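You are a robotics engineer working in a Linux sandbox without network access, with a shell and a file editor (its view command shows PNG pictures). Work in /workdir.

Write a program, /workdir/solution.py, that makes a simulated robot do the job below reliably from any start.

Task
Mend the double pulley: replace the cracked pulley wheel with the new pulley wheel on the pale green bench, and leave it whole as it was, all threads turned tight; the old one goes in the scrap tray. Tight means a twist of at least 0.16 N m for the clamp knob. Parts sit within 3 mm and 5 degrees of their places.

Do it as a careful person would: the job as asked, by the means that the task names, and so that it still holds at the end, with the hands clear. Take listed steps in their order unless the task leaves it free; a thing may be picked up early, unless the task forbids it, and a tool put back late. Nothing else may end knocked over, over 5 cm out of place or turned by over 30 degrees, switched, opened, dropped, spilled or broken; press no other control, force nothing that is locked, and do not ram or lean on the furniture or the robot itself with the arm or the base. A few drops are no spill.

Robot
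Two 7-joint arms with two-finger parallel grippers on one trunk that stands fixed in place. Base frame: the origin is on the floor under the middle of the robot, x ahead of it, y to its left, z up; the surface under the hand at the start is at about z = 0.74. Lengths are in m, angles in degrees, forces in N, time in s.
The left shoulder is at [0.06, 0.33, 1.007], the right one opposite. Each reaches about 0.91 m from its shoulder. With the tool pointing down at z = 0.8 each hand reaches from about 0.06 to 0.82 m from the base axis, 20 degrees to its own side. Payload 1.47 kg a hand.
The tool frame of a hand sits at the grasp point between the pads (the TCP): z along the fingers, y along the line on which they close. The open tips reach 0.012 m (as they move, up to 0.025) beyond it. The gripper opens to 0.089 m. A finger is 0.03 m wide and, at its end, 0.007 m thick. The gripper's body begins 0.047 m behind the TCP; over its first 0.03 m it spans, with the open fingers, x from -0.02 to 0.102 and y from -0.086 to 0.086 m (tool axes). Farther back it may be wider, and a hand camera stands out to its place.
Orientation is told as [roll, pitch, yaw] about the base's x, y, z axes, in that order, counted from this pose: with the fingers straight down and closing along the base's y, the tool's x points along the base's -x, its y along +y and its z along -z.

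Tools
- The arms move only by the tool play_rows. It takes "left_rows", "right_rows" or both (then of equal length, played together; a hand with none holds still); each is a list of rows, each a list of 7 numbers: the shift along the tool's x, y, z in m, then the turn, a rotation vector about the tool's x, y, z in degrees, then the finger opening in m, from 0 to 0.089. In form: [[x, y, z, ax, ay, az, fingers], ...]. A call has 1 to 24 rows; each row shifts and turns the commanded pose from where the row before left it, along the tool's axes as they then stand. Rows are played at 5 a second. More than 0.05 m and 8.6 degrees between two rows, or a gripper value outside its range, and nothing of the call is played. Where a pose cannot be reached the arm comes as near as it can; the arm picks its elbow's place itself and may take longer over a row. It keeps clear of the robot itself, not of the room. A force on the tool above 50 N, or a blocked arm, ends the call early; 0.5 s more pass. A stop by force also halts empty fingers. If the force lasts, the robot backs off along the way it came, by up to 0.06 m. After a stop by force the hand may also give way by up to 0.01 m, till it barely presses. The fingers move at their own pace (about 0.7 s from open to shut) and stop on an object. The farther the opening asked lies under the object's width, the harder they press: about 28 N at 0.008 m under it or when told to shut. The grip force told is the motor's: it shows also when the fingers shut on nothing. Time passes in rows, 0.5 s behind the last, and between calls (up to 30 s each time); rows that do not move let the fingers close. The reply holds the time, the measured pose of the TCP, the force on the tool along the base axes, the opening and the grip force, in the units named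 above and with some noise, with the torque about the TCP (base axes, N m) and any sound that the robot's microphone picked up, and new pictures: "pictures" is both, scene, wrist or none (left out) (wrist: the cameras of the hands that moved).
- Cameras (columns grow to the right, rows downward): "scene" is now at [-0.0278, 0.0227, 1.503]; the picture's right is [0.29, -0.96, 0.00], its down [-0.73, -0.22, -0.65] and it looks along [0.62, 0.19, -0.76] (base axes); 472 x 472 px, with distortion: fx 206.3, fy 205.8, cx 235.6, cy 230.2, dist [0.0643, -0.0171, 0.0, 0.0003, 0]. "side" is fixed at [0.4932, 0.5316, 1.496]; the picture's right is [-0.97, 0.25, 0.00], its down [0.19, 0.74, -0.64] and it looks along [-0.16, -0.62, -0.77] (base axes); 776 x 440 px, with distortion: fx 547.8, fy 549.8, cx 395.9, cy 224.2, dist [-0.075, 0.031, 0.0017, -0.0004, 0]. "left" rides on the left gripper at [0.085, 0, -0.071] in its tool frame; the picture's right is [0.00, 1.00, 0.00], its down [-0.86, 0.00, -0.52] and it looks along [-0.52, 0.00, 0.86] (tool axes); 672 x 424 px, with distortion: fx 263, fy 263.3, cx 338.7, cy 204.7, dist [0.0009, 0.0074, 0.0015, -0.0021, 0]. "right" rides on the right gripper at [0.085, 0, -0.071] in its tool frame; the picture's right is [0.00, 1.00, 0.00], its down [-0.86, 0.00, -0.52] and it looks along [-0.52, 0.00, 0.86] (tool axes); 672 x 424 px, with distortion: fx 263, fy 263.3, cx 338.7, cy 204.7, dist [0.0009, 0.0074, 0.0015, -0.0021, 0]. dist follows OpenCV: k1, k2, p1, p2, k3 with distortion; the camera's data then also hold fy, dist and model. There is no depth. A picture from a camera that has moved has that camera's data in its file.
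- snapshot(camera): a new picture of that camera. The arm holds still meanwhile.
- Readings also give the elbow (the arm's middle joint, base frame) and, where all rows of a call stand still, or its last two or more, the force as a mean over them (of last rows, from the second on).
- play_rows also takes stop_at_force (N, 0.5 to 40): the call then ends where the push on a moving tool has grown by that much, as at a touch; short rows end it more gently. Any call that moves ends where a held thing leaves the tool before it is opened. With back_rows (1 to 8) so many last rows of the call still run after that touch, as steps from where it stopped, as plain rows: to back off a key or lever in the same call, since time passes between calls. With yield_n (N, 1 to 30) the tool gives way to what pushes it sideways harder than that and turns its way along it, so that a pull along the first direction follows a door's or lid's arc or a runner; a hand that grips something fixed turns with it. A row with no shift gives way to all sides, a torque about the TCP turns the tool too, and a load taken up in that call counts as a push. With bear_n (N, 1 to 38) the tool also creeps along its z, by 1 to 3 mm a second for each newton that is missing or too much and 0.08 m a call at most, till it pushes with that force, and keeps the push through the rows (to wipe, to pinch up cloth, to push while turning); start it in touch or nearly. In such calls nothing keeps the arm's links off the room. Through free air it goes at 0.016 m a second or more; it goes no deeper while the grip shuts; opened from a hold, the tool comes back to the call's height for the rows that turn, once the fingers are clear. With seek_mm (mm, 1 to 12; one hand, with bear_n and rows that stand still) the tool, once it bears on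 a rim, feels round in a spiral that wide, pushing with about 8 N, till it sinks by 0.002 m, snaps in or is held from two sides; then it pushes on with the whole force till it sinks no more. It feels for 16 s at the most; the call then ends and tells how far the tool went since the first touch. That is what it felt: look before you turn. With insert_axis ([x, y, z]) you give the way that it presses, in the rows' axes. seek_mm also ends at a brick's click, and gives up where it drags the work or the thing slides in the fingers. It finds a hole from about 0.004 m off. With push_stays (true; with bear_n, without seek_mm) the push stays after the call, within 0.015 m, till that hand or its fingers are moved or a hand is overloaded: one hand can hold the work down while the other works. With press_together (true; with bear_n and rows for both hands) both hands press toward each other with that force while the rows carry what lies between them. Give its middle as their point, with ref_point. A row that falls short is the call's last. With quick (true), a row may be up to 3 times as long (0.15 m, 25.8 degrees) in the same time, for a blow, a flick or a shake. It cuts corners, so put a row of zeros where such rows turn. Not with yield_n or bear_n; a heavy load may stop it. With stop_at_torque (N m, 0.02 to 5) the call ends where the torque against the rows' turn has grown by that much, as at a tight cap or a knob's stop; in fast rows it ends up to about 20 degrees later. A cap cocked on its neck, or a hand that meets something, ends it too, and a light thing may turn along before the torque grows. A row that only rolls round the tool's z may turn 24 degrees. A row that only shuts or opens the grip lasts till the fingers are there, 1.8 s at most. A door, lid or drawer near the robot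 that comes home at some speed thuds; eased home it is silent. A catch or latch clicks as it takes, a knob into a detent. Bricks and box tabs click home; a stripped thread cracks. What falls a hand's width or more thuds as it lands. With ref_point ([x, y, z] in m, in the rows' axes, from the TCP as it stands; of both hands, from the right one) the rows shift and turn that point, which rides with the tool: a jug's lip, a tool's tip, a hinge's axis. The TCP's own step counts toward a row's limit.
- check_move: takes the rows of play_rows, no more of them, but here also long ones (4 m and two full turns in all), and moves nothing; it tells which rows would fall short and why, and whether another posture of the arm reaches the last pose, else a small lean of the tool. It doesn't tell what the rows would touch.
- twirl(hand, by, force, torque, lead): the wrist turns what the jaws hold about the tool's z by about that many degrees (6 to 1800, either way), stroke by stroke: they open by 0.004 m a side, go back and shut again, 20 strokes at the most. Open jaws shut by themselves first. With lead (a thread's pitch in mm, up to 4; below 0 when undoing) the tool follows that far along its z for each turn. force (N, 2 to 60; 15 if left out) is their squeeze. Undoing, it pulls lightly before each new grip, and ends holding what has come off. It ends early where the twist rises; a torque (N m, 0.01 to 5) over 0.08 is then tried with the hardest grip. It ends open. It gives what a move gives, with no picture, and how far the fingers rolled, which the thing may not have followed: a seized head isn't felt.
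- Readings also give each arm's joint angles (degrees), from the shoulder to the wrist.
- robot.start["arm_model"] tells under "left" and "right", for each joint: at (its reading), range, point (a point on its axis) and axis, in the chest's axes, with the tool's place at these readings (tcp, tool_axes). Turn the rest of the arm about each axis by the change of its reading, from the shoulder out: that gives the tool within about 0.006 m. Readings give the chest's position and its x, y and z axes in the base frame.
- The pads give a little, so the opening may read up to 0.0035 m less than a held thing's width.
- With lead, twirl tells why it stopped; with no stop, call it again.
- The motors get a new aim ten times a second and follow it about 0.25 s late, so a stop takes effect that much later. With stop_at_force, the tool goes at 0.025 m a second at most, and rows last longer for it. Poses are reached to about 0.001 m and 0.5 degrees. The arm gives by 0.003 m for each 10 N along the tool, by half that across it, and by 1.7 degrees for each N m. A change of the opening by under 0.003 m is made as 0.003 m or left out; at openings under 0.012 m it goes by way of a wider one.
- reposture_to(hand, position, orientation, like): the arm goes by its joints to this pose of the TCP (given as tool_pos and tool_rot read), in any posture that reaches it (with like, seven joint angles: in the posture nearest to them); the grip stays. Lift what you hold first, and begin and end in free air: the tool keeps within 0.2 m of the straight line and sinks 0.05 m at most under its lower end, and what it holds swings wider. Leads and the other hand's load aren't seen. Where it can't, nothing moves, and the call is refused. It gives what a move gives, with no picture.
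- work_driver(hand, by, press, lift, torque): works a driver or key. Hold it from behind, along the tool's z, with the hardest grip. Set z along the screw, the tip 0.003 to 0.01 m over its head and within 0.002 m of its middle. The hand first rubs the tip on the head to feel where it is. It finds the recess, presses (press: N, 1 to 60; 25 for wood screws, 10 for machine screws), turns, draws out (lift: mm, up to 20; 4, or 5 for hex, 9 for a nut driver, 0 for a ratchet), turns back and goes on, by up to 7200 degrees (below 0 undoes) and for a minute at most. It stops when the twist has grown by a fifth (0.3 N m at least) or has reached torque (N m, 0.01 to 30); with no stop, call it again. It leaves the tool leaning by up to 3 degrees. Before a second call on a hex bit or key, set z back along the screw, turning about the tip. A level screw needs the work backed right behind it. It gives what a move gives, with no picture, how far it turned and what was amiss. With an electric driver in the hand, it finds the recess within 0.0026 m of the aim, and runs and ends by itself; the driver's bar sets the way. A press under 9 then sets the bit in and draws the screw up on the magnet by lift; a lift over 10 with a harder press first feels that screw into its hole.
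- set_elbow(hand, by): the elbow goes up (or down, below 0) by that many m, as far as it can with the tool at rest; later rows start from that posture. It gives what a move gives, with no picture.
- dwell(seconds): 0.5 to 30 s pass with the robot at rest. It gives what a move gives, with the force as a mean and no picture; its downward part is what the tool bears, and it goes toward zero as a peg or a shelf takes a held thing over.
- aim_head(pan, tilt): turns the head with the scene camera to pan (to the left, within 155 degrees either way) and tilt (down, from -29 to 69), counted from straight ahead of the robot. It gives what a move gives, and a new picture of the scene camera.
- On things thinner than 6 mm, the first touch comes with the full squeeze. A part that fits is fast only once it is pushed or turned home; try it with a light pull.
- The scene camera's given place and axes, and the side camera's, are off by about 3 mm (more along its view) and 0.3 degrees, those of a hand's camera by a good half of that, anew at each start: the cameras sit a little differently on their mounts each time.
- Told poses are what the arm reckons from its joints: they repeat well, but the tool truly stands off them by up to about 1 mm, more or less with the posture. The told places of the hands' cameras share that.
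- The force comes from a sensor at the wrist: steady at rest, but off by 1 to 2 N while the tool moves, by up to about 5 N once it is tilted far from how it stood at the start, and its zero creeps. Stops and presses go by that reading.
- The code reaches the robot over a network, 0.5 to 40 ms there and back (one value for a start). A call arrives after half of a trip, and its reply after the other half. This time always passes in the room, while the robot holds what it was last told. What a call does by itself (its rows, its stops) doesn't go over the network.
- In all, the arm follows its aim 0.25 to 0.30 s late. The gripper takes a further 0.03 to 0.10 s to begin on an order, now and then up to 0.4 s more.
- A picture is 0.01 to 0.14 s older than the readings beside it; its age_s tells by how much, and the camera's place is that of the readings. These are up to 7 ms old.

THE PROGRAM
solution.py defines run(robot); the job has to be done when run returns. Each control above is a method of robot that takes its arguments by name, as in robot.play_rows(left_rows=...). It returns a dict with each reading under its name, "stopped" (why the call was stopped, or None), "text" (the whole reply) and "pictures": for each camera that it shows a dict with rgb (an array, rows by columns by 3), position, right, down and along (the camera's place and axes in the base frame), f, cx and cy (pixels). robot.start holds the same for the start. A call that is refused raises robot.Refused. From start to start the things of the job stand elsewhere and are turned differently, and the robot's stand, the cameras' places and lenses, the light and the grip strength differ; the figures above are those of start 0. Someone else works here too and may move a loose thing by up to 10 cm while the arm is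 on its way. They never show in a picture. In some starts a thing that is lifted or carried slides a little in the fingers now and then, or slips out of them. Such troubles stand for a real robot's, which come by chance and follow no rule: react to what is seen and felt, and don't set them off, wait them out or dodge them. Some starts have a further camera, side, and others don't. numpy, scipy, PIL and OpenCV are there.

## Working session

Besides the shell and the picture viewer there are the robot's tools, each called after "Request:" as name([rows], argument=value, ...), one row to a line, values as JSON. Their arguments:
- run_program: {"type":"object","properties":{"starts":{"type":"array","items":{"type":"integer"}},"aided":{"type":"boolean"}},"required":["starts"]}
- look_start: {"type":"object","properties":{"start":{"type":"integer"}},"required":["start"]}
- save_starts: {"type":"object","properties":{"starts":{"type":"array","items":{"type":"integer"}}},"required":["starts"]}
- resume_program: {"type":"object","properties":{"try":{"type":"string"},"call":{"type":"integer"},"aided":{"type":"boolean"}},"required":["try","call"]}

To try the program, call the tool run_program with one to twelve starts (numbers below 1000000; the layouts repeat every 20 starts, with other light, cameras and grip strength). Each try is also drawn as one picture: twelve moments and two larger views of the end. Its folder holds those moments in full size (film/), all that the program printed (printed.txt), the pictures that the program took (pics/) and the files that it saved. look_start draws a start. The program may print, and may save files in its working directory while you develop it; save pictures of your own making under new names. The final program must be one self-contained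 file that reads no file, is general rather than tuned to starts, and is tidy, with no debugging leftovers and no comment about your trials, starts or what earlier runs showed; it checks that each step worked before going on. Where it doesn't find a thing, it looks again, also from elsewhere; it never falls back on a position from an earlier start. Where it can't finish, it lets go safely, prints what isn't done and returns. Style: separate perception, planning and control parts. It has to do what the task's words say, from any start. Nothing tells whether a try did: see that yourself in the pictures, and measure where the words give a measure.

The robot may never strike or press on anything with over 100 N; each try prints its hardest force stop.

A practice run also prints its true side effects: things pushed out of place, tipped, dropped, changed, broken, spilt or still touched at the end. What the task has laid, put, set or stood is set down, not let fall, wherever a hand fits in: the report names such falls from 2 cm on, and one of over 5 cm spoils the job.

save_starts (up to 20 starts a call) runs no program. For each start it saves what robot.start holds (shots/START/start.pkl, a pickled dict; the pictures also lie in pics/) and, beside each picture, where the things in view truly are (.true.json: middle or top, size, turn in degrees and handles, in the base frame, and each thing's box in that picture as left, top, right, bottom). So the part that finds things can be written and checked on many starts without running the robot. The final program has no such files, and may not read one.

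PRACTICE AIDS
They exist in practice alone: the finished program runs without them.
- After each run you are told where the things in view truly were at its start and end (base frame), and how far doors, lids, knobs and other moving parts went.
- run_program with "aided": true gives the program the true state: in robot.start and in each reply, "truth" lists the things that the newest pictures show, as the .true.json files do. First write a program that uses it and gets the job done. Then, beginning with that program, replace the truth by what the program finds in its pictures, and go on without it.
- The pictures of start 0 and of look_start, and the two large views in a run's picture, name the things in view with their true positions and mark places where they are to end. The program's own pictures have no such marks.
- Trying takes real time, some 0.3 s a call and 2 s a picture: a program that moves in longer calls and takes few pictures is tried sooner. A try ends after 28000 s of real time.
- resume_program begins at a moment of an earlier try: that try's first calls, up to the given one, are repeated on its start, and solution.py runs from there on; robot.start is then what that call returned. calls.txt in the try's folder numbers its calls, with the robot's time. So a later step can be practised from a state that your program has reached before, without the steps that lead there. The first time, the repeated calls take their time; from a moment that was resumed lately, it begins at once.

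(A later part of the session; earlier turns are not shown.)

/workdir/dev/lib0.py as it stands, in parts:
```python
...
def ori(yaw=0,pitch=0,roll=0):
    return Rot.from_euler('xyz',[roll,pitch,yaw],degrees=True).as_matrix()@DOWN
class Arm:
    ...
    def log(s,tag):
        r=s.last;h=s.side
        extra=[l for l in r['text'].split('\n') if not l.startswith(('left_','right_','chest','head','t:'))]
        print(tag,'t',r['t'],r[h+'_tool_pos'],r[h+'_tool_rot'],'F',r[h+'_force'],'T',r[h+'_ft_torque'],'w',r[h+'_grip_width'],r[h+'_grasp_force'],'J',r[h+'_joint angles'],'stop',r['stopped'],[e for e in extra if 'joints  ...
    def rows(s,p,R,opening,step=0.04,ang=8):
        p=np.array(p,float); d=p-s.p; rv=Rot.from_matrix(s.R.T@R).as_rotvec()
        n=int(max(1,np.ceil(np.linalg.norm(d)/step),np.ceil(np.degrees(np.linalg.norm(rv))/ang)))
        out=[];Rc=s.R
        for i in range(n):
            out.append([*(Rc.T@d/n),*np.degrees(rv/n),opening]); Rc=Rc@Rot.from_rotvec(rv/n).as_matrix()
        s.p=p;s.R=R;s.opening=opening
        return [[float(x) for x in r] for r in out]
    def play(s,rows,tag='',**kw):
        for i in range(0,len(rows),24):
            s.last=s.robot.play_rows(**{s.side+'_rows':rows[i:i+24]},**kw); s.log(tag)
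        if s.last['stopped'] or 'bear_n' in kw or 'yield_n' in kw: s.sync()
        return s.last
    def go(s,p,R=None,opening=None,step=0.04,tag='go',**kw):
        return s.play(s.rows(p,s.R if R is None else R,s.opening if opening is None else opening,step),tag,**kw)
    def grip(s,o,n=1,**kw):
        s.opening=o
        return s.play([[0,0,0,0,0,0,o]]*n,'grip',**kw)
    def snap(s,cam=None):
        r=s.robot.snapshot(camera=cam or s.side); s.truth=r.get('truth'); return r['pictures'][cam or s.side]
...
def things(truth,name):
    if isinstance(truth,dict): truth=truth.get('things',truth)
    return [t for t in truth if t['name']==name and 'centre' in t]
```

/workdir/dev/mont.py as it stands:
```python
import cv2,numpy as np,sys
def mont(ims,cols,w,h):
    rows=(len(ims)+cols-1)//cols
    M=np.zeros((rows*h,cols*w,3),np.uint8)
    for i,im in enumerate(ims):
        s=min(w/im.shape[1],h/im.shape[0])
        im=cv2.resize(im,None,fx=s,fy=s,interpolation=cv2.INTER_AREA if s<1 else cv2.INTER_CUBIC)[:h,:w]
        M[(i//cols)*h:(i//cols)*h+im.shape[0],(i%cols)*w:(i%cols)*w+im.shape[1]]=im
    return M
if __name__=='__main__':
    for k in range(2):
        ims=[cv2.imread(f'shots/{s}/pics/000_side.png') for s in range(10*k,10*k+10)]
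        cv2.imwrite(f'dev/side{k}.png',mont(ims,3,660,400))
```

Request:
run_program(starts=[0], aided=true)

```text
start 0: the program ran to its end; ended at 127 s after 45 calls; force stops 0; side effects: none; picture: runs/003_start0/film.png
truly, at the start (base frame, m): cover plate middle [0.47, 0.08, 0.802], turned -90.0 degrees; pulley wheel middle [0.47, 0.12, 0.779], turned -90.0 degrees; pulley wheel middle [0.312, 0.143, 0.749], turned -2.0 degrees; clamp knob middle [0.47, 0.12, 0.817], turned -90.0 degrees; clamp knob middle [0.47, 0.04, 0.817], turned -90.0 degrees; cracked pulley wheel middle [0.47, 0.04, 0.779], turned -90.0 degrees; scrap tray top [0.371, -0.108, 0.744], turned -93.0 degrees; scrap tray middle [0.371, -0.108, 0.755], turned -93.0 degrees; ribbed roller middle [0.43, -0.275, 0.768], turned -90.0 degrees; smooth roller middle [0.508, -0.275, 0.768], turned -90.0 degrees; ribbed roller middle [0.352, -0.275, 0.768], turned -90.0 degrees; knobbly roller middle [0.43, -0.345, 0.768], turned -90.0 degrees; ribbed roller middle [0.508, -0.345, 0.768], turned -90.0 degrees; knobbly roller middle [0.352, -0.345, 0.768], turned -90.0 degrees; leaflet middle [0.657, 0.037, 0.873], turned -94.0 degrees; knobbly roller middle [0.43, -0.415, 0.768], turned -90.0 degrees
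truly, at the end (base frame, m): cover plate middle [0.47, 0.08, 0.802], turned -90.0 degrees; pulley wheel middle [0.47, 0.12, 0.779], turned -90.0 degrees; pulley wheel middle [0.312, 0.143, 0.749], turned -2.0 degrees; brass spacer middle [0.47, 0.04, 0.793], turned -90.0 degrees; clamp knob middle [0.47, 0.12, 0.82], turned 170.0 degrees; clamp knob middle [0.47, 0.04, 0.817], turned -90.0 degrees; cracked pulley wheel middle [0.47, 0.04, 0.779], turned -90.0 degrees; scrap tray top [0.371, -0.108, 0.744], turned -93.0 degrees; ribbed roller middle [0.352, -0.275, 0.768], turned -90.0 degrees; ribbed roller middle [0.43, -0.275, 0.768], turned -90.0 degrees; scrap tray middle [0.371, -0.108, 0.755], turned -93.0 degrees; smooth roller middle [0.508, -0.275, 0.768], turned -90.0 degrees; knobbly roller middle [0.352, -0.345, 0.768], turned -90.0 degrees; knobbly roller middle [0.43, -0.345, 0.768], turned -90.0 degrees; leaflet middle [0.657, 0.037, 0.873], turned -94.0 degrees; ribbed roller middle [0.508, -0.345, 0.768], turned -90.0 degrees
] stop None []
grip t 57.2 [0.4699, 0.1202, 0.838] [-0.1, 0.0, 89.8] F [0.4, -0.7, -0.1] T [0.02, -0.03, -0.03] w 0.0276 24.7 J [42.3, 9.3, -15.3, 129.2, 3.6, 41.8, -65.7] stop None []
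twirl {'by': -1800, 'force': 25, 'lead': -1.5, 'torque': 0.6} t 127.2 [0.4697, 0.1204, 0.8415] [0.4, 0.6, -10.1] F [0.2, -0.5, -0.2] T [0.07, 0.04, -0.01] w 0.042 0.0 J [93.0, 23.5, -68.3, 126.9, 29.2, 48.6, 175.8] stop None ['fingers rolled: -980.0', 'strokes: 6']
t: 127.2
left_tool_pos: [0.4697, 0.1204, 0.8415]
left_tool_rot: [0.4, 0.6, -10.1]
left_force: [0.2, -0.5, -0.2]
left_mean force: [0.01, -0.38, -0.39]
left_ft_torque: [0.07, 0.04, -0.01]
left_grip_width: 0.042
left_grasp_force: 0.0
left_joint angles: [93.0, 23.5, -68.3, 126.9, 29.2, 48.6, 175.8]
left_elbow: [0.1021, 0.1929, 1.268]
right_tool_pos: [0.3818, -0.1988, 0.8644]
right_tool_rot: [0.6, -29.3, 57.8]
right_force: [0.4, -0.5, -0.1]
right_mean force: [0.43, -0.42, -0.11]
right_ft_torque: [0.06, 0.05, 0.05]
right_grip_width: 0.0888
right_grasp_force: 0.1
right_joint angles: [80.7, -91.9, -81.3, 161.5, -84.2, 65.3, -175.3]
right_elbow: [0.0638, -0.628, 1.005]
chest position: [0.0, 0.0, 1.0068]
chest axes: [[1.0, 0.0, 0.0], [0.0, 1.0, 0.0], [0.0, 0.0, 1.0]]
head pan, tilt: [17.1, 49.4]
fingers rolled: -980.0
strokes: 6
{'stopped': None, 't': 127.2, 'left_tool_pos': [0.4697, 0.1204, 0.8415], 'left_tool_rot': [0.4, 0.6, -10.1], 'left_force': [0.2, -0.5, -0.2], 'left_mean force': [0.01, -0.38, -0.39], 'left_ft_torque': [0.07, 0.04, -0.01], 'left_grip_width': 0.042, 'left_grasp_force': 0.0, 'left_joint angles': [93.0, 23.5, -68.3, 126.9, 29.2, 48.6, 175.8], 'left_elbow': [0.1021, 0.1929, 1.268], 'right_tool_pos': [0.3818, -0.1988, 0.8644], 'right_tool_rot': [0.6, -29.3, 57.8], 'right_force': [0.4, -0.5, -0.1], 'right_mean force': [0.43, -0.42, -0.11], 'right_ft_torque': [0.06, 0.05, 0.05], 'right_grip_width': 0.0888, 'right_grasp_force': 0.1, 'right_joint angles': [80.7, -91.9, -81.3, 161.5, -84.2, 65.3, -175.3],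 'right_elbow': [0.0638, -0.628, 1.005], 'chest position': [0.0, 0.0, 1.0068], 'chest axes': [[1.0, 0.0, 0.0], [0.0, 1.0, 0.0], [0.0, 0.0, 1.0]], 'head pan, tilt': [17.1, 49.4], 'fingers rolled': -980.0, 'strokes': 6, 'pictures': {}}
[{'name': 'clamp knob', 'centre': [0.47, 0.12, 0.82], 'size': [0.032, 0.028, 0.021], 'yaw': 170.0, 'tilt': 0, 'foot_top_z': [0.81, 0.831]}, {'name': 'clamp knob', 'centre': [0.47, 0.04, 0.817], 'size': [0.032, 0.028, 0.021], 'yaw': -90.0, 'tilt': 0, 'foot_top_z': [0.806, 0.827]}]
```

```bash
cd /workdir; grep touch runs/003_start0/printed.txt | cut -c1-300; cat > dev/show.py <<'E'
import sys,glob;sys.path.insert(0,'dev')
from mont import *
run=glob.glob('runs/%s*'%sys.argv[1])[0]
cols=int(sys.argv[2]); w=int(sys.argv[3])
fs=[f for f in sorted(glob.glob(run+'/pics/*.png')) if '/000_' not in f]
if len(sys.argv)>4: fs=eval('fs[%s]'%sys.argv[4]) if ':' in sys.argv[4] else [fs[int(i)] for i in sys.argv[4].split(',')]
ims=[]
for f in fs:
    im=cv2.imread(f)
    if 'left' in f or 'right' in f: im=im[::-1,::-1].copy()
    cv2.putText(im,f.split('/')[-1],(5,im.shape[0]-8),0,0.7,(0,255,255),2)
    ims.append(im)
cv2.imwrite('dev/a.png',mont(ims,cols,w,w*424//672))
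print(len(fs))
E
python dev/show.py 003 3 560
```

```text
touch 0.089 t 11.8 [0.3905, 0.24, 0.7524] [-0.1, 0.0, 89.9] F [0.0, -0.4, 0.3] T [0.05, 0.02, 0.0] w 0.0888 0.3 J [40.9, 5.3, -24.3, 155.2, 6.3, 20.0, -79.4] stop stopped in row 20 (left hand): the force on the tool changed by as much as was asked; the commanded pose now lies on the row's line, as f
touch 0.07 t 17.9 [0.3897, 0.2395, 0.7589] [0.2, 0.1, 89.9] F [-0.2, -0.1, 0.6] T [0.04, -0.01, 0.01] w 0.0699 0.1 J [41.0, 3.7, -24.8, 155.2, 4.7, 21.7, -78.3] stop stopped in row 14 (left hand): the force on the tool changed by as much as was asked; the commanded pose now lies on the row's line, a
touch 0.058 t 23.6 [0.3904, 0.2405, 0.7616] [-0.1, 0.0, 90.3] F [0.6, -0.4, 0.4] T [0.03, 0.09, 0.01] w 0.0579 0.0 J [40.8, 3.0, -24.9, 155.4, 3.2, 21.8, -76.8] stop stopped in row 13 (left hand): the force on the tool changed by as much as was asked; the commanded pose now lies on the row's line, a
touch 0.045 t 28.9 [0.3893, 0.2399, 0.7635] [-0.1, 0.0, 89.8] F [-0.1, -0.2, 0.2] T [0.01, 0.0, 0.0] w 0.0447 0.4 J [40.7, 2.4, -24.9, 155.6, 2.5, 22.2, -76.6] stop stopped in row 11 (left hand): the force on the tool changed by as much as was asked; the commanded pose now lies on the row's line, as
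touch 0.034 t 34.1 [0.3905, 0.2398, 0.7648] [-0.2, 0.0, 89.8] F [0.6, -0.1, 0.4] T [-0.01, 0.08, 0.0] w 0.0339 0.0 J [40.5, 2.2, -24.7, 155.4, 2.3, 22.4, -76.6] stop stopped in row 10 (left hand): the force on the tool changed by as much as was asked; the commanded pose now lies on the row's line, a
touch 0.028 t 39.1 [0.3899, 0.2402, 0.7651] [0.3, -0.1, 90.3] F [0.4, -0.5, -0.5] T [0.07, 0.06, 0.0] w 0.0279 0.1 J [40.2, 2.3, -24.5, 155.1, 2.5, 23.2, -76.3] stop stopped in row 10 (left hand): the force on the tool changed by as much as was asked; the commanded pose now lies on the row's line, a
touch 0.02 t 44.3 [0.3893, 0.2397, 0.7652] [-0.1, -0.2, 89.8] F [0.0, -0.3, 0.2] T [0.04, -0.01, 0.0] w 0.0201 0.0 J [40.2, 2.0, -24.4, 155.5, 1.5, 22.6, -75.8] stop stopped in row 9 (left hand): the force on the tool changed by as much as was asked; the commanded pose now lies on the row's line, as
touch 0.0 t 49.4 [0.3897, 0.2396, 0.7645] [0.2, 0.0, 90.3] F [0.6, -0.6, 0.5] T [0.09, 0.08, 0.0] w 0.0 22.2 J [39.9, 2.4, -24.1, 155.2, 2.7, 22.9, -76.3] stop stopped in row 10 (left hand): the force on the tool changed by as much as was asked; the commanded pose now lies on the row's line, as far 
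6
```

View /workdir/dev/a.png

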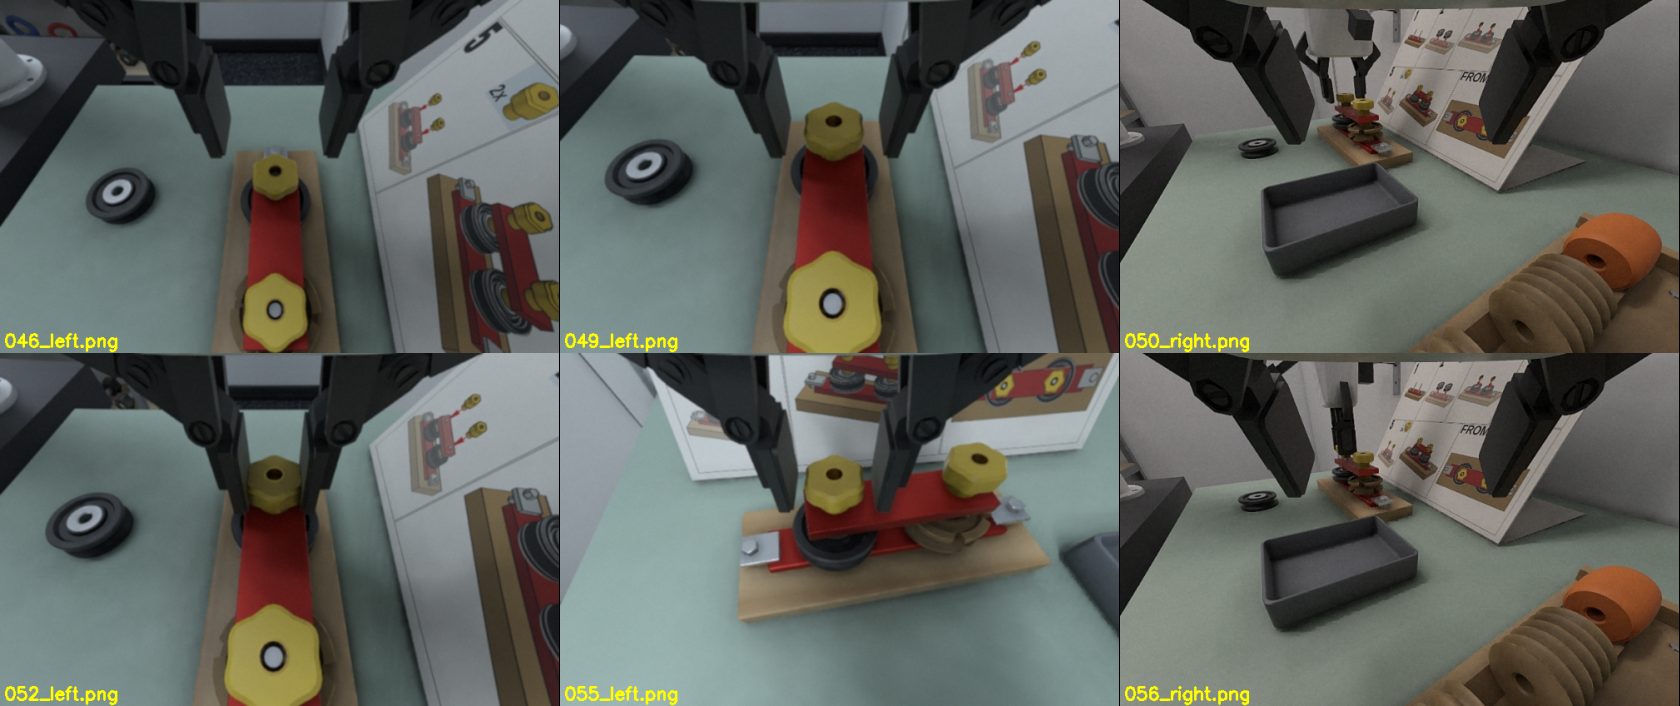

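```bash
cd /workdir; python - <<'E'
s=open('dev/lib0.py').read()
s=s.replace("'J',r[h+'_joint angles'],'stop',r['stopped'],","'mF',r.get(h+'_mean force'),'stop',(r['stopped'] or '')[:90],")
open('dev/lib0.py','w').write(s)
E
cat dev/lib0.py > solution.py; cat >> solution.py <<'E'
def turn(L,deg,pitch,o,**kw):
    n=int(np.ceil(abs(deg)/20)); dz=pitch*deg/360
    L.p=L.p+[0,0,dz]; L.R=Rot.from_euler('z',deg,degrees=True).as_matrix()@L.R
    return L.play([[0,0,-dz/n,0,0,-deg/n,o]]*n+[[0,0,0,0,0,0,o]]*3,'turn',**kw)
def undo(L,xy):
    L.go([*xy,0.88],ori(30),opening=0.045)
    L.go([*xy,0.839])
    for i in range(30):
        L.grip(0.02,3)
        turn(L,180,0.00125,0.02)
        p=L.p.copy();R=L.R.copy()
        r=L.play(L.rows(p+[0,0,0.002],R,0.02)+[[0,0,0,0,0,0,0.02]]*3,'pull')
        if r['left_mean force'][2]>-2: break
        L.go(p,R); L.grip(0.042); turn(L,-180,0,0.042)
    L.snap(); print(things(L.truth,'clamp knob'))
    L.go(L.p+[0,0,0.03],step=0.005); L.go(L.p,ori(90)); L.snap(); print(things(L.truth,'clamp knob'))
def put(L,xy,z,o):
    L.go([*xy,L.p[2]]); L.go([*xy,z+0.006]); L.go([*xy,z-0.006],step=0.001,stop_at_force=3); L.grip(o); L.snap(); L.go([*xy,0.88],ori(90));L.snap()
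def run(robot):
    L=Arm(robot,'left'); Rr=Arm(robot,'right')
    Rr.go([0.35,-0.35,1.05])
    undo(L,(0.47,0.12)); put(L,(0.39,0.26),0.773,0.045)
    undo(L,(0.47,0.04)); put(L,(0.39,0.20),0.773,0.045)
    L.go([0.47,0.08,0.88],opening=0.05); L.snap()
    L.go([0.47,0.08,0.821]); L.snap(); L.grip(0.024,3); L.snap()
    L.go([0.47,0.08,0.86],step=0.004,stop_at_force=10); L.snap()
    put(L,(0.39,0.08),0.763,0.05)
    L.go([0.47,0.04,0.88],opening=0.035); L.snap()
    L.go([0.47,0.04,0.8145]); L.snap(); L.grip(0.012,3); L.snap()
    L.go([0.47,0.04,0.865],step=0.004,stop_at_force=10); L.snap()
    put(L,(0.33,0.24),0.7665,0.035)
    L.go([0.47,0.04,0.88],opening=0.075); L.snap()
    L.go([0.47,0.04,0.793]); L.snap(); L.grip(0.048,3); L.snap()
    L.go([0.47,0.04,0.865],step=0.004,stop_at_force=10); L.snap()
    L.go([0.371,-0.108,0.865]); L.snap()
    put(L,(0.371,-0.108),0.767,0.07)
    L.go([0.312,0.143,0.88],opening=0.075); L.go([0.312,0.143,0.763]); L.grip(0.048,3); L.snap()
    L.go([0.312,0.143,0.865]); L.go([0.47,0.04,0.865]); L.snap()
E
```

```text
(no output)
```

Request:
run_program(starts=[0], aided=true)

```text
start 0: the program ran to its end; ended at 345 s after 219 calls; force stops 0; side effects: pulley wheel is still touched; picture: runs/004_start0/film.png
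truly, at the start (base frame, m): cover plate middle [0.47, 0.08, 0.802], turned -90.0 degrees; pulley wheel middle [0.47, 0.12, 0.779], turned -90.0 degrees; pulley wheel middle [0.312, 0.143, 0.749], turned -2.0 degrees; clamp knob middle [0.47, 0.12, 0.817], turned -90.0 degrees; clamp knob middle [0.47, 0.04, 0.817], turned -90.0 degrees; cracked pulley wheel middle [0.47, 0.04, 0.779], turned -90.0 degrees; scrap tray top [0.371, -0.108, 0.744], turned -93.0 degrees; scrap tray middle [0.371, -0.108, 0.755], turned -93.0 degrees; ribbed roller middle [0.43, -0.275, 0.768], turned -90.0 degrees; smooth roller middle [0.508, -0.275, 0.768], turned -90.0 degrees; ribbed roller middle [0.352, -0.275, 0.768], turned -90.0 degrees; knobbly roller middle [0.43, -0.345, 0.768], turned -90.0 degrees; ribbed roller middle [0.508, -0.345, 0.768], turned -90.0 degrees; knobbly roller middle [0.352, -0.345, 0.768], turned -90.0 degrees; leaflet middle [0.657, 0.037, 0.873], turned -94.0 degrees; knobbly roller middle [0.43, -0.415, 0.768], turned -90.0 degrees
truly, at the end (base frame, m): cover plate middle [0.391, 0.08, 0.744], turned -90.0 degrees; pulley wheel middle [0.47, 0.12, 0.779], turned -90.0 degrees; brass spacer middle [0.47, 0.12, 0.793], turned -90.0 degrees; pulley wheel middle [0.469, 0.041, 0.852], turned -2.0 degrees; brass spacer middle [0.33, 0.24, 0.745], turned -90.0 degrees; clamp knob middle [0.39, 0.26, 0.75], turned 150.0 degrees; clamp knob middle [0.39, 0.201, 0.75], turned 150.0 degrees; cracked pulley wheel middle [0.371, -0.107, 0.753], turned -90.0 degrees; scrap tray top [0.371, -0.108, 0.744], turned -93.0 degrees; leaflet middle [0.657, 0.037, 0.873], turned -94.0 degrees; scrap tray middle [0.371, -0.108, 0.755], turned -93.0 degrees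; knobbly roller middle [0.352, -0.345, 0.768], turned -90.0 degrees; ribbed roller middle [0.352, -0.415, 0.768], turned -90.0 degrees; ribbed roller middle [0.352, -0.275, 0.768], turned -90.0 degrees; knobbly roller middle [0.43, -0.345, 0.768], turned -90.0 degrees; knobbly roller middle [0.43, -0.415, 0.768], turned -90.0 degrees
on the row's line, as far along as the tool got"]
grip t 313.9 [0.3296, 0.2403, 0.766] [-0.2, -0.2, 90.0] F [0.0, -0.2, -0.1] T [0.03, 0.01, -0.01] w 0.0351 0.0 mF [-0.14, -0.31, 0.18] stop  []
go t 315.4 [0.3304, 0.2406, 0.8804] [0.0, 0.1, 90.0] F [0.0, -0.2, 0.1] T [0.02, 0.0, 0.0] w 0.0351 0.1 mF None stop  []
go t 318.2 [0.47, 0.0407, 0.8796] [0.2, 0.0, 90.1] F [0.1, -0.4, 0.0] T [0.06, 0.02, 0.01] w 0.0753 0.0 mF None stop  []
go t 320.2 [0.47, 0.0401, 0.7936] [0.2, 0.0, 90.1] F [0.0, -0.2, 0.0] T [0.02, 0.0, 0.01] w 0.0753 0.1 mF None stop  []
grip t 321.9 [0.47, 0.0401, 0.7936] [0.2, 0.0, 90.1] F [0.1, -0.3, 0.4] T [0.06, 0.0, 0.01] w 0.0579 24.9 mF [0.0, -0.31, 0.21] stop  []
go t 326.1 [0.4699, 0.0401, 0.8654] [0.2, 0.0, 90.1] F [0.1, -0.3, -0.8] T [0.03, 0.03, 0.0] w 0.0579 24.9 mF None stop  []
go t 328.6 [0.372, -0.1076, 0.8645] [0.2, 0.0, 90.1] F [-0.2, -0.3, -0.8] T [0.03, -0.01, 0.0] w 0.0579 25.1 mF None stop  []
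go t 329.4 [0.372, -0.1076, 0.8647] [0.2, 0.0, 90.1] F [-0.2, -0.4, -0.6] T [0.05, -0.02, 0.0] w 0.0579 24.8 mF [-0.25, -0.3, -0.56] stop  []
go t 330.6 [0.3716, -0.1078, 0.7733] [0.1, 0.0, 90.1] F [0.2, -0.1, -0.6] T [0.01, 0.04, 0.0] w 0.0579 24.9 mF None stop  []
go t 333.0 [0.3716, -0.1076, 0.7678] [0.2, 0.0, 90.1] F [0.0, -0.6, 0.0] T [0.06, -0.02, 0.01] w 0.0579 24.6 mF None stop stopped in row 9 (left hand): the force on the tool changed by as much as was asked; the c ["stopped in row 9 (left hand): the force on the tool changed by as much as was asked; the commanded pose now lies on the row's line, as far along as the tool got"]
grip t 333.9 [0.3716, -0.1076, 0.7677] [0.2, 0.0, 90.1] F [-0.2, -0.4, 0.0] T [0.05, -0.03, 0.0] w 0.0699 0.0 mF [-0.16, -0.38, -0.1] stop  []
go t 336.0 [0.3699, -0.1089, 0.8799] [0.2, 0.0, 90.1] F [-0.5, -0.3, -0.2] T [0.03, -0.07, 0.0] w 0.0699 0.1 mF None stop  []
go t 338.2 [0.3118, 0.142, 0.8795] [0.0, 0.2, 89.9] F [-0.5, -0.2, -0.2] T [0.03, -0.06, 0.0] w 0.0753 0.1 mF None stop  []
go t 339.6 [0.3121, 0.1423, 0.7622] [0.2, 0.0, 89.9] F [-0.3, -0.9, -0.9] T [0.11, -0.03, 0.01] w 0.0753 0.1 mF None stop  []
grip t 341.2 [0.3123, 0.1423, 0.7623] [0.1, 0.1, 89.9] F [-0.1, -0.6, -0.4] T [0.08, -0.02, 0.0] w 0.0579 25.0 mF [-0.15, -0.51, -0.18] stop  []
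go t 342.4 [0.3119, 0.1429, 0.8647] [0.1, 0.0, 89.9] F [0.0, -0.4, -0.7] T [0.04, 0.0, 0.0] w 0.0579 25.0 mF None stop  []
go t 344.8 [0.4697, 0.0402, 0.865] [0.1, 0.0, 89.9] F [-0.3, -0.5, -0.8] T [0.07, -0.03, 0.0] w 0.0579 25.1 mF None stop  []
```

```bash
cd /workdir; grep -E "^(turn|pull)" runs/004_start0/printed.txt | grep -v "w 0.04" | head -34 | cut -c1-170 | sed 's/ F \[[^]]*\]//'; grep -c pull runs/004_start0/printed.txt; grep "^\[" runs/004_start0/printed.txt | cut -c1-330; python dev/show.py 004 4 500 "1,8,9,10,11,12,14,15,16,17,18,19,20,22,23,24,25,26,27,28"
```

```text
turn t 9.4 [0.47, 0.1202, 0.84] [0.1, -0.2, -149.7] T [-0.02, 0.0, -0.03] w 0.0276 25.0 mF [-1.18, 2.45, 0.59] stop  []
pull t 10.8 [0.47, 0.1202, 0.84] [0.1, -0.2, -150.0] T [-0.03, -0.06, 0.03] w 0.0276 25.1 mF [0.51, 2.22, -4.97] stop  []
turn t 19.9 [0.4701, 0.1205, 0.8411] [0.1, 0.0, -149.9] T [0.03, -0.03, -0.03] w 0.0276 24.4 mF [-1.06, 2.22, 0.79] stop  []
pull t 21.3 [0.4701, 0.1205, 0.8411] [0.1, 0.0, -150.0] T [0.02, 0.03, 0.03] w 0.0276 24.0 mF [0.65, 1.96, -5.0] stop  []
turn t 31.3 [0.4702, 0.1206, 0.8413] [0.0, 0.0, -149.8] T [0.01, -0.01, -0.03] w 0.0276 24.5 mF [2.7, 0.96, -0.15] stop  []
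pull t 32.7 [0.4702, 0.1206, 0.8413] [0.0, 0.0, -149.8] T [-0.02, -0.05, -0.03] w 0.0276 24.6 mF [3.88, 0.39, -2.9] stop  []
turn t 41.8 [0.4702, 0.1205, 0.8424] [-0.2, 0.0, -149.7] T [0.0, 0.02, -0.04] w 0.0276 25.1 mF [1.72, 1.89, -0.21] stop  []
pull t 43.2 [0.4702, 0.1206, 0.8424] [-0.2, 0.0, -149.7] T [-0.03, -0.01, -0.03] w 0.0276 24.0 mF [3.83, 0.94, -5.19] stop  []
turn t 52.5 [0.4701, 0.1203, 0.8434] [0.0, 0.0, -149.7] T [0.06, -0.05, -0.03] w 0.0276 19.5 mF [-1.13, 2.42, 0.36] stop  []
pull t 53.9 [0.4701, 0.1203, 0.8434] [0.0, 0.0, -150.0] T [0.02, -0.03, 0.03] w 0.0276 19.6 mF [0.35, 2.04, -5.2] stop  []
turn t 63.0 [0.47, 0.1203, 0.8443] [-0.2, -0.2, -149.8] T [0.09, -0.01, -0.03] w 0.0276 24.8 mF [-1.44, 1.72, 0.42] stop  []
pull t 64.4 [0.4699, 0.1203, 0.8443] [-0.2, -0.1, -150.0] T [0.04, -0.02, 0.03] w 0.0276 24.9 mF [-0.09, 1.77, -5.01] stop  []
turn t 73.8 [0.4701, 0.1202, 0.845] [-0.2, -0.1, -149.9] T [0.02, -0.03, 0.02] w 0.0276 25.3 mF [-1.03, 2.05, -0.27] stop  []
pull t 75.2 [0.4701, 0.1202, 0.845] [-0.2, -0.1, -150.0] T [0.06, -0.07, 0.04] w 0.0276 24.7 mF [-0.39, 2.17, -3.34] stop  []
turn t 84.3 [0.4702, 0.1205, 0.8459] [-0.1, 0.0, -149.7] T [0.04, 0.02, -0.03] w 0.0276 24.9 mF [1.35, 1.92, 0.05] stop  []
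pull t 85.7 [0.4702, 0.1205, 0.8459] [-0.1, 0.0, -149.7] T [-0.04, -0.04, -0.02] w 0.0276 24.3 mF [3.5, 0.9, -4.83] stop  []
turn t 95.0 [0.4699, 0.12, 0.8468] [-0.1, -0.1, -149.6] T [0.03, -0.02, -0.04] w 0.0276 25.1 mF [-1.01, 2.4, -0.49] stop  []
pull t 96.4 [0.4699, 0.12, 0.8468] [-0.1, -0.1, -149.7] T [0.0, -0.06, 0.02] w 0.0276 24.4 mF [-0.05, 2.25, -3.5] stop  []
turn t 105.5 [0.4703, 0.1205, 0.8477] [0.0, 0.1, -149.9] T [0.12, -0.14, -0.03] w 0.0276 24.9 mF [2.21, 1.59, -0.47] stop  []
pull t 106.9 [0.4703, 0.1205, 0.8477] [0.0, 0.1, -149.9] T [0.09, -0.17, -0.02] w 0.0276 24.8 mF [3.03, 1.1, -2.93] stop  []
turn t 116.2 [0.4707, 0.1207, 0.8491] [-0.2, 0.0, -149.8] T [0.01, 0.05, -0.03] w 0.0276 24.4 mF [1.77, 2.02, -0.16] stop  []
pull t 117.6 [0.4706, 0.1207, 0.8491] [-0.1, 0.1, -149.8] T [0.01, 0.03, -0.02] w 0.0276 24.7 mF [3.93, 0.89, -4.99] stop  []
turn t 126.8 [0.4701, 0.1201, 0.85] [0.1, 0.0, -149.9] T [0.1, -0.02, -0.01] w 0.0276 20.0 mF [1.48, 1.77, -0.22] stop  []
pull t 128.2 [0.4702, 0.1201, 0.8518] [0.1, -0.1, -150.2] T [0.04, 0.02, -0.01] w 0.0276 19.8 mF [0.43, 0.63, -0.87] stop  []
turn t 149.6 [0.4706, 0.0408, 0.84] [0.1, 0.1, -149.7] T [0.07, -0.03, -0.02] w 0.0276 24.7 mF [4.78, -0.03, -0.46] stop  []
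pull t 151.0 [0.4705, 0.0408, 0.8401] [0.2, 0.3, -149.7] T [0.0, -0.03, 0.01] w 0.0276 24.7 mF [7.11, -1.28, -4.12] stop  []
turn t 160.5 [0.4705, 0.0408, 0.841] [0.2, 0.1, -149.7] T [0.13, -0.06, -0.01] w 0.0279 19.9 mF [5.07, -0.03, -0.26] stop  []
pull t 161.9 [0.4704, 0.0408, 0.841] [0.1, 0.1, -149.6] T [0.15, -0.09, 0.04] w 0.0276 19.5 mF [7.24, -1.27, -4.52] stop  []
turn t 171.7 [0.4704, 0.0407, 0.8414] [0.2, 0.1, -149.8] T [-0.01, 0.02, 0.0] w 0.0276 24.1 mF [4.2, -0.46, -0.21] stop  []
pull t 173.1 [0.4704, 0.0407, 0.8414] [0.2, 0.2, -149.8] T [0.0, -0.01, 0.03] w 0.0276 25.1 mF [5.37, -1.09, -2.8] stop  []
turn t 182.2 [0.4704, 0.0407, 0.8427] [0.3, 0.2, -149.7] T [0.01, -0.07, -0.02] w 0.0276 24.5 mF [5.35, -0.14, -0.32] stop  []
pull t 183.6 [0.4704, 0.0407, 0.8427] [0.3, 0.2, -149.7] T [-0.06, -0.05, 0.02] w 0.0276 24.1 mF [5.15, -1.13, -4.28] stop  []
turn t 193.2 [0.4701, 0.0407, 0.8434] [0.2, 0.2, -149.9] T [0.09, 0.01, -0.01] w 0.0276 24.4 mF [3.74, -0.11, -0.43] stop  []
pull t 194.6 [0.4701, 0.0407, 0.8434] [0.2, 0.2, -149.8] T [0.07, -0.01, 0.0] w 0.0276 24.7 mF [5.66, -1.11, -4.89] stop  []
24
[{'name': 'clamp knob', 'centre': [0.47, 0.12, 0.826], 'size': [0.032, 0.028, 0.021], 'yaw': -90.0, 'tilt': 0, 'foot_top_z': [0.816, 0.837]}, {'name': 'clamp knob', 'centre': [0.47, 0.04, 0.817], 'size': [0.032, 0.028, 0.021], 'yaw': -90.0, 'tilt': 0, 'foot_top_z': [0.806, 0.827]}]
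[{'name': 'clamp knob', 'centre': [0.47, 0.12, 0.857], 'size': [0.032, 0.028, 0.021], 'yaw': 150.0, 'tilt': 0, 'foot_top_z': [0.846, 0.867]}, {'name': 'clamp knob', 'centre': [0.47, 0.04, 0.817], 'size': [0.032, 0.028, 0.021], 'yaw': -90.0, 'tilt': 0, 'foot_top_z': [0.806, 0.827]}]
[{'name': 'clamp knob', 'centre': [0.39, 0.26, 0.75], 'size': [0.032, 0.028, 0.021], 'yaw': 150.0, 'tilt': 0, 'foot_top_z': [0.74, 0.761]}, {'name': 'clamp knob', 'centre': [0.469, 0.04, 0.827], 'size': [0.032, 0.028, 0.021], 'yaw': -90.0, 'tilt': 0, 'foot_top_z': [0.817, 0.838]}]
[{'name': 'clamp knob', 'centre': [0.39, 0.26, 0.75], 'size': [0.032, 0.028, 0.021], 'yaw': 150.0, 'tilt': 0, 'foot_top_z': [0.74, 0.761]}, {'name': 'clamp knob', 'centre': [0.469, 0.041, 0.858], 'size': [0.032, 0.028, 0.021], 'yaw': 150.0, 'tilt': 0, 'foot_top_z': [0.847, 0.868]}]
20
```

View /workdir/dev/a.png

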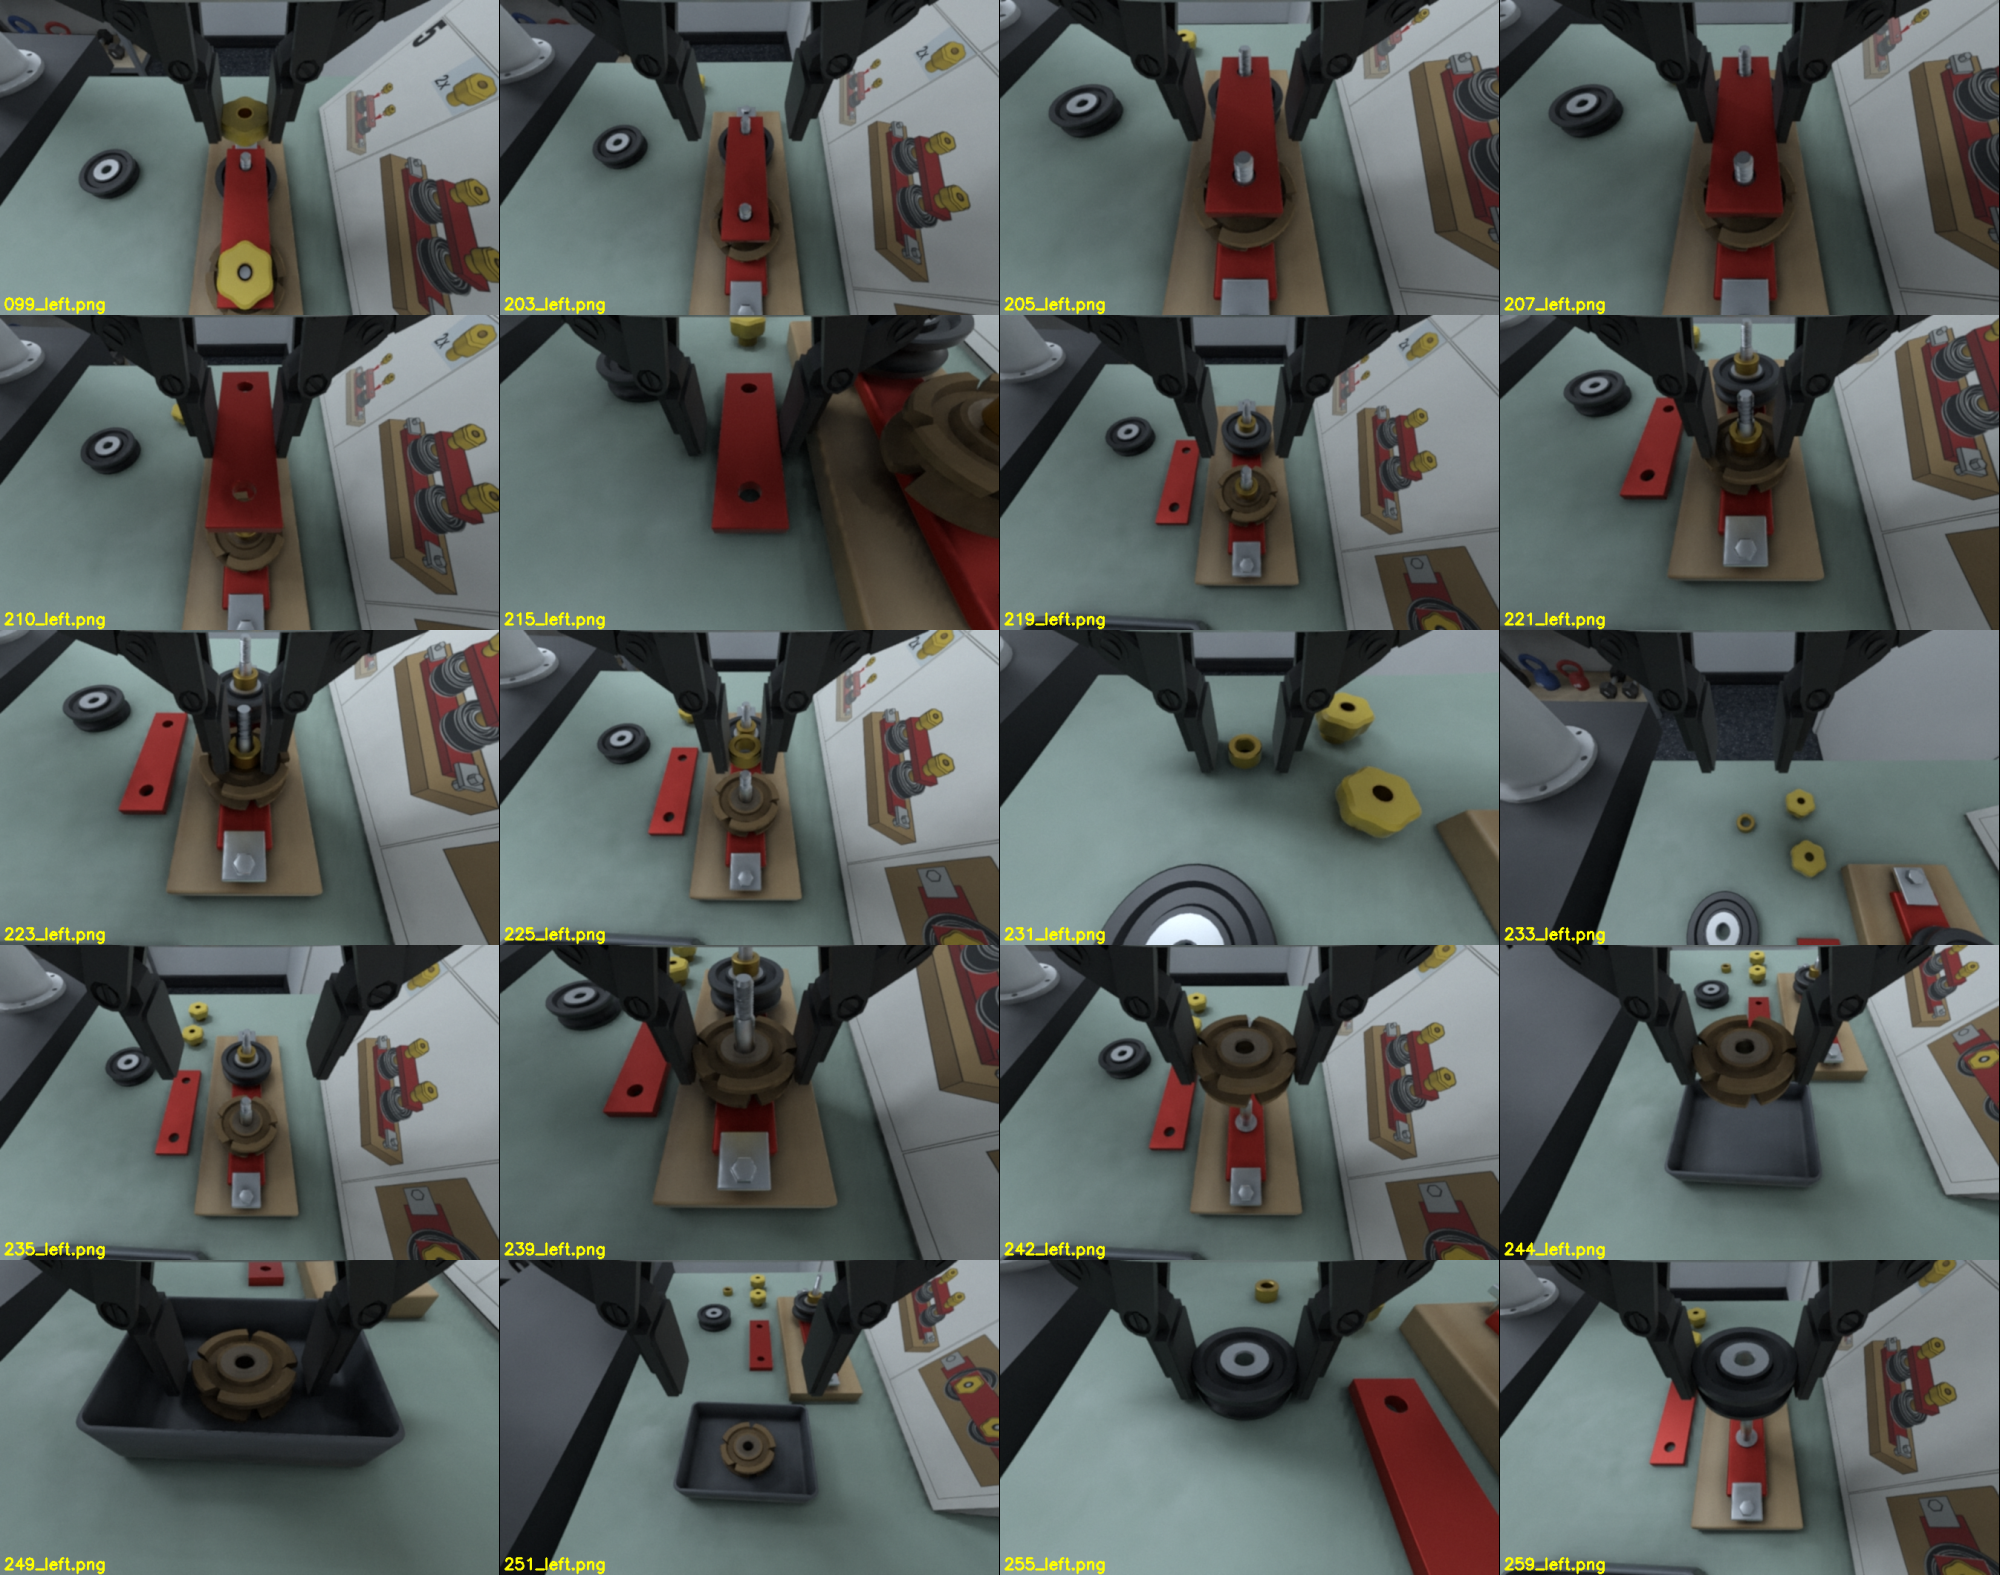

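```bash
cd /workdir; sed -i "s/if 'joints allow' not in e\]/if 'joints allow' not in e and 'stopped in' not in e]/" dev/lib0.py; cat >> dev/lib0.py <<'E'
def turn(L,deg,pitch,o,per=20,still=3,**kw):
    n=int(np.ceil(abs(deg)/per)); dz=pitch*deg/360
    L.p=L.p+[0,0,dz]; L.R=Rot.from_euler('z',deg,degrees=True).as_matrix()@L.R; L.opening=o
    return L.play([[0,0,-dz/n,0,0,-deg/n,o]]*n+[[0,0,0,0,0,0,o]]*still,'turn',**kw)
E
cat dev/lib0.py > solution.py; cat >> solution.py <<'E'
def play_test(L,name):
    p=L.p.copy();R=L.R.copy()
    for d in ([1,0,0],[-1,0,0],[0,1,0],[0,-1,0]):
        L.go(p+np.array(d)*0.004,R,step=0.0003,stop_at_force=2.5,tag='PLAY %s %s'%(name,d)); L.go(p,R)
def pick(L,xy,z,o,c):
    L.go([*xy,0.87],ori(90),opening=o); L.go([*xy,z+0.01]); L.go([*xy,z]); L.grip(c,2); L.go([*xy,0.87])
def run(robot):
    L=Arm(robot,'left'); L.opening=0.048
    L.go([0.47,0.049,0.852],ori(90)); L.go([0.47,0.049,0.83],step=0.001,stop_at_force=3,tag='STUDTOP'); L.snap(); print(things(L.truth,'pulley wheel'))
    L.go([0.47,0.049,0.852],ori(90)); L.go([0.47,0.04,0.852])
    L.go([0.47,0.04,0.825],step=0.002,stop_at_force=5,tag='INS'); play_test(L,'wheel')
    L.go([0.47,0.04,0.785],step=0.002,stop_at_force=5,tag='INS'); L.grip(0.075); L.go([0.47,0.04,0.87],ori(90))
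    pick(L,(0.33,0.24),0.7665,0.035,0.012); L.go([0.47,0.04,0.87]); L.go([0.47,0.04,0.855])
    L.go([0.47,0.04,0.83],step=0.002,stop_at_force=5,tag='INS'); play_test(L,'spacer')
    L.go([0.47,0.04,0.805],step=0.002,stop_at_force=5,tag='INS'); L.grip(0.035); L.go([0.47,0.04,0.87],ori(90))
    pick(L,(0.391,0.08),0.7655,0.05,0.024); L.go([0.47,0.08,0.87]); L.go([0.47,0.08,0.855])
    L.go([0.47,0.08,0.832],step=0.002,stop_at_force=5,tag='INS'); play_test(L,'plate')
    L.go([0.47,0.08,0.815],step=0.002,stop_at_force=5,tag='INS'); L.grip(0.05); L.go([0.47,0.08,0.87],ori(90)); L.snap()
    pick(L,(0.39,0.201),0.773,0.045,0.02); L.go([0.47,0.04,0.87]); L.go([0.47,0.04,0.862])
    L.go([0.47,0.04,0.84],step=0.001,stop_at_force=4,tag='INS'); L.snap(); print(things(L.truth,'clamp knob'))
    z=L.p[2]
    L.go([0.47,0.04,z+0.0015],ori(90)); play_test(L,'knob')
    L.go([0.47,0.04,z-0.001],ori(90))
    turn(L,120,0,0.02)
    for i in range(16):
        r=turn(L,-180,0.0015,0.02,per=12,stop_at_torque=0.12,still=0)
        L.grip(0.02,3)
        L.snap(); print('KN',things(L.truth,'clamp knob'))
        if r['stopped']: break
        L.grip(0.042); turn(L,180,0,0.042,still=0); L.grip(0.02)
    for i in range(25):
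        r=turn(L,-2,0,0.02)
    L.snap(); print('KN',things(L.truth,'clamp knob'))
    L.grip(0.045); L.go(L.p+[0,0,0.05])
E
```

```text
(no output)
```

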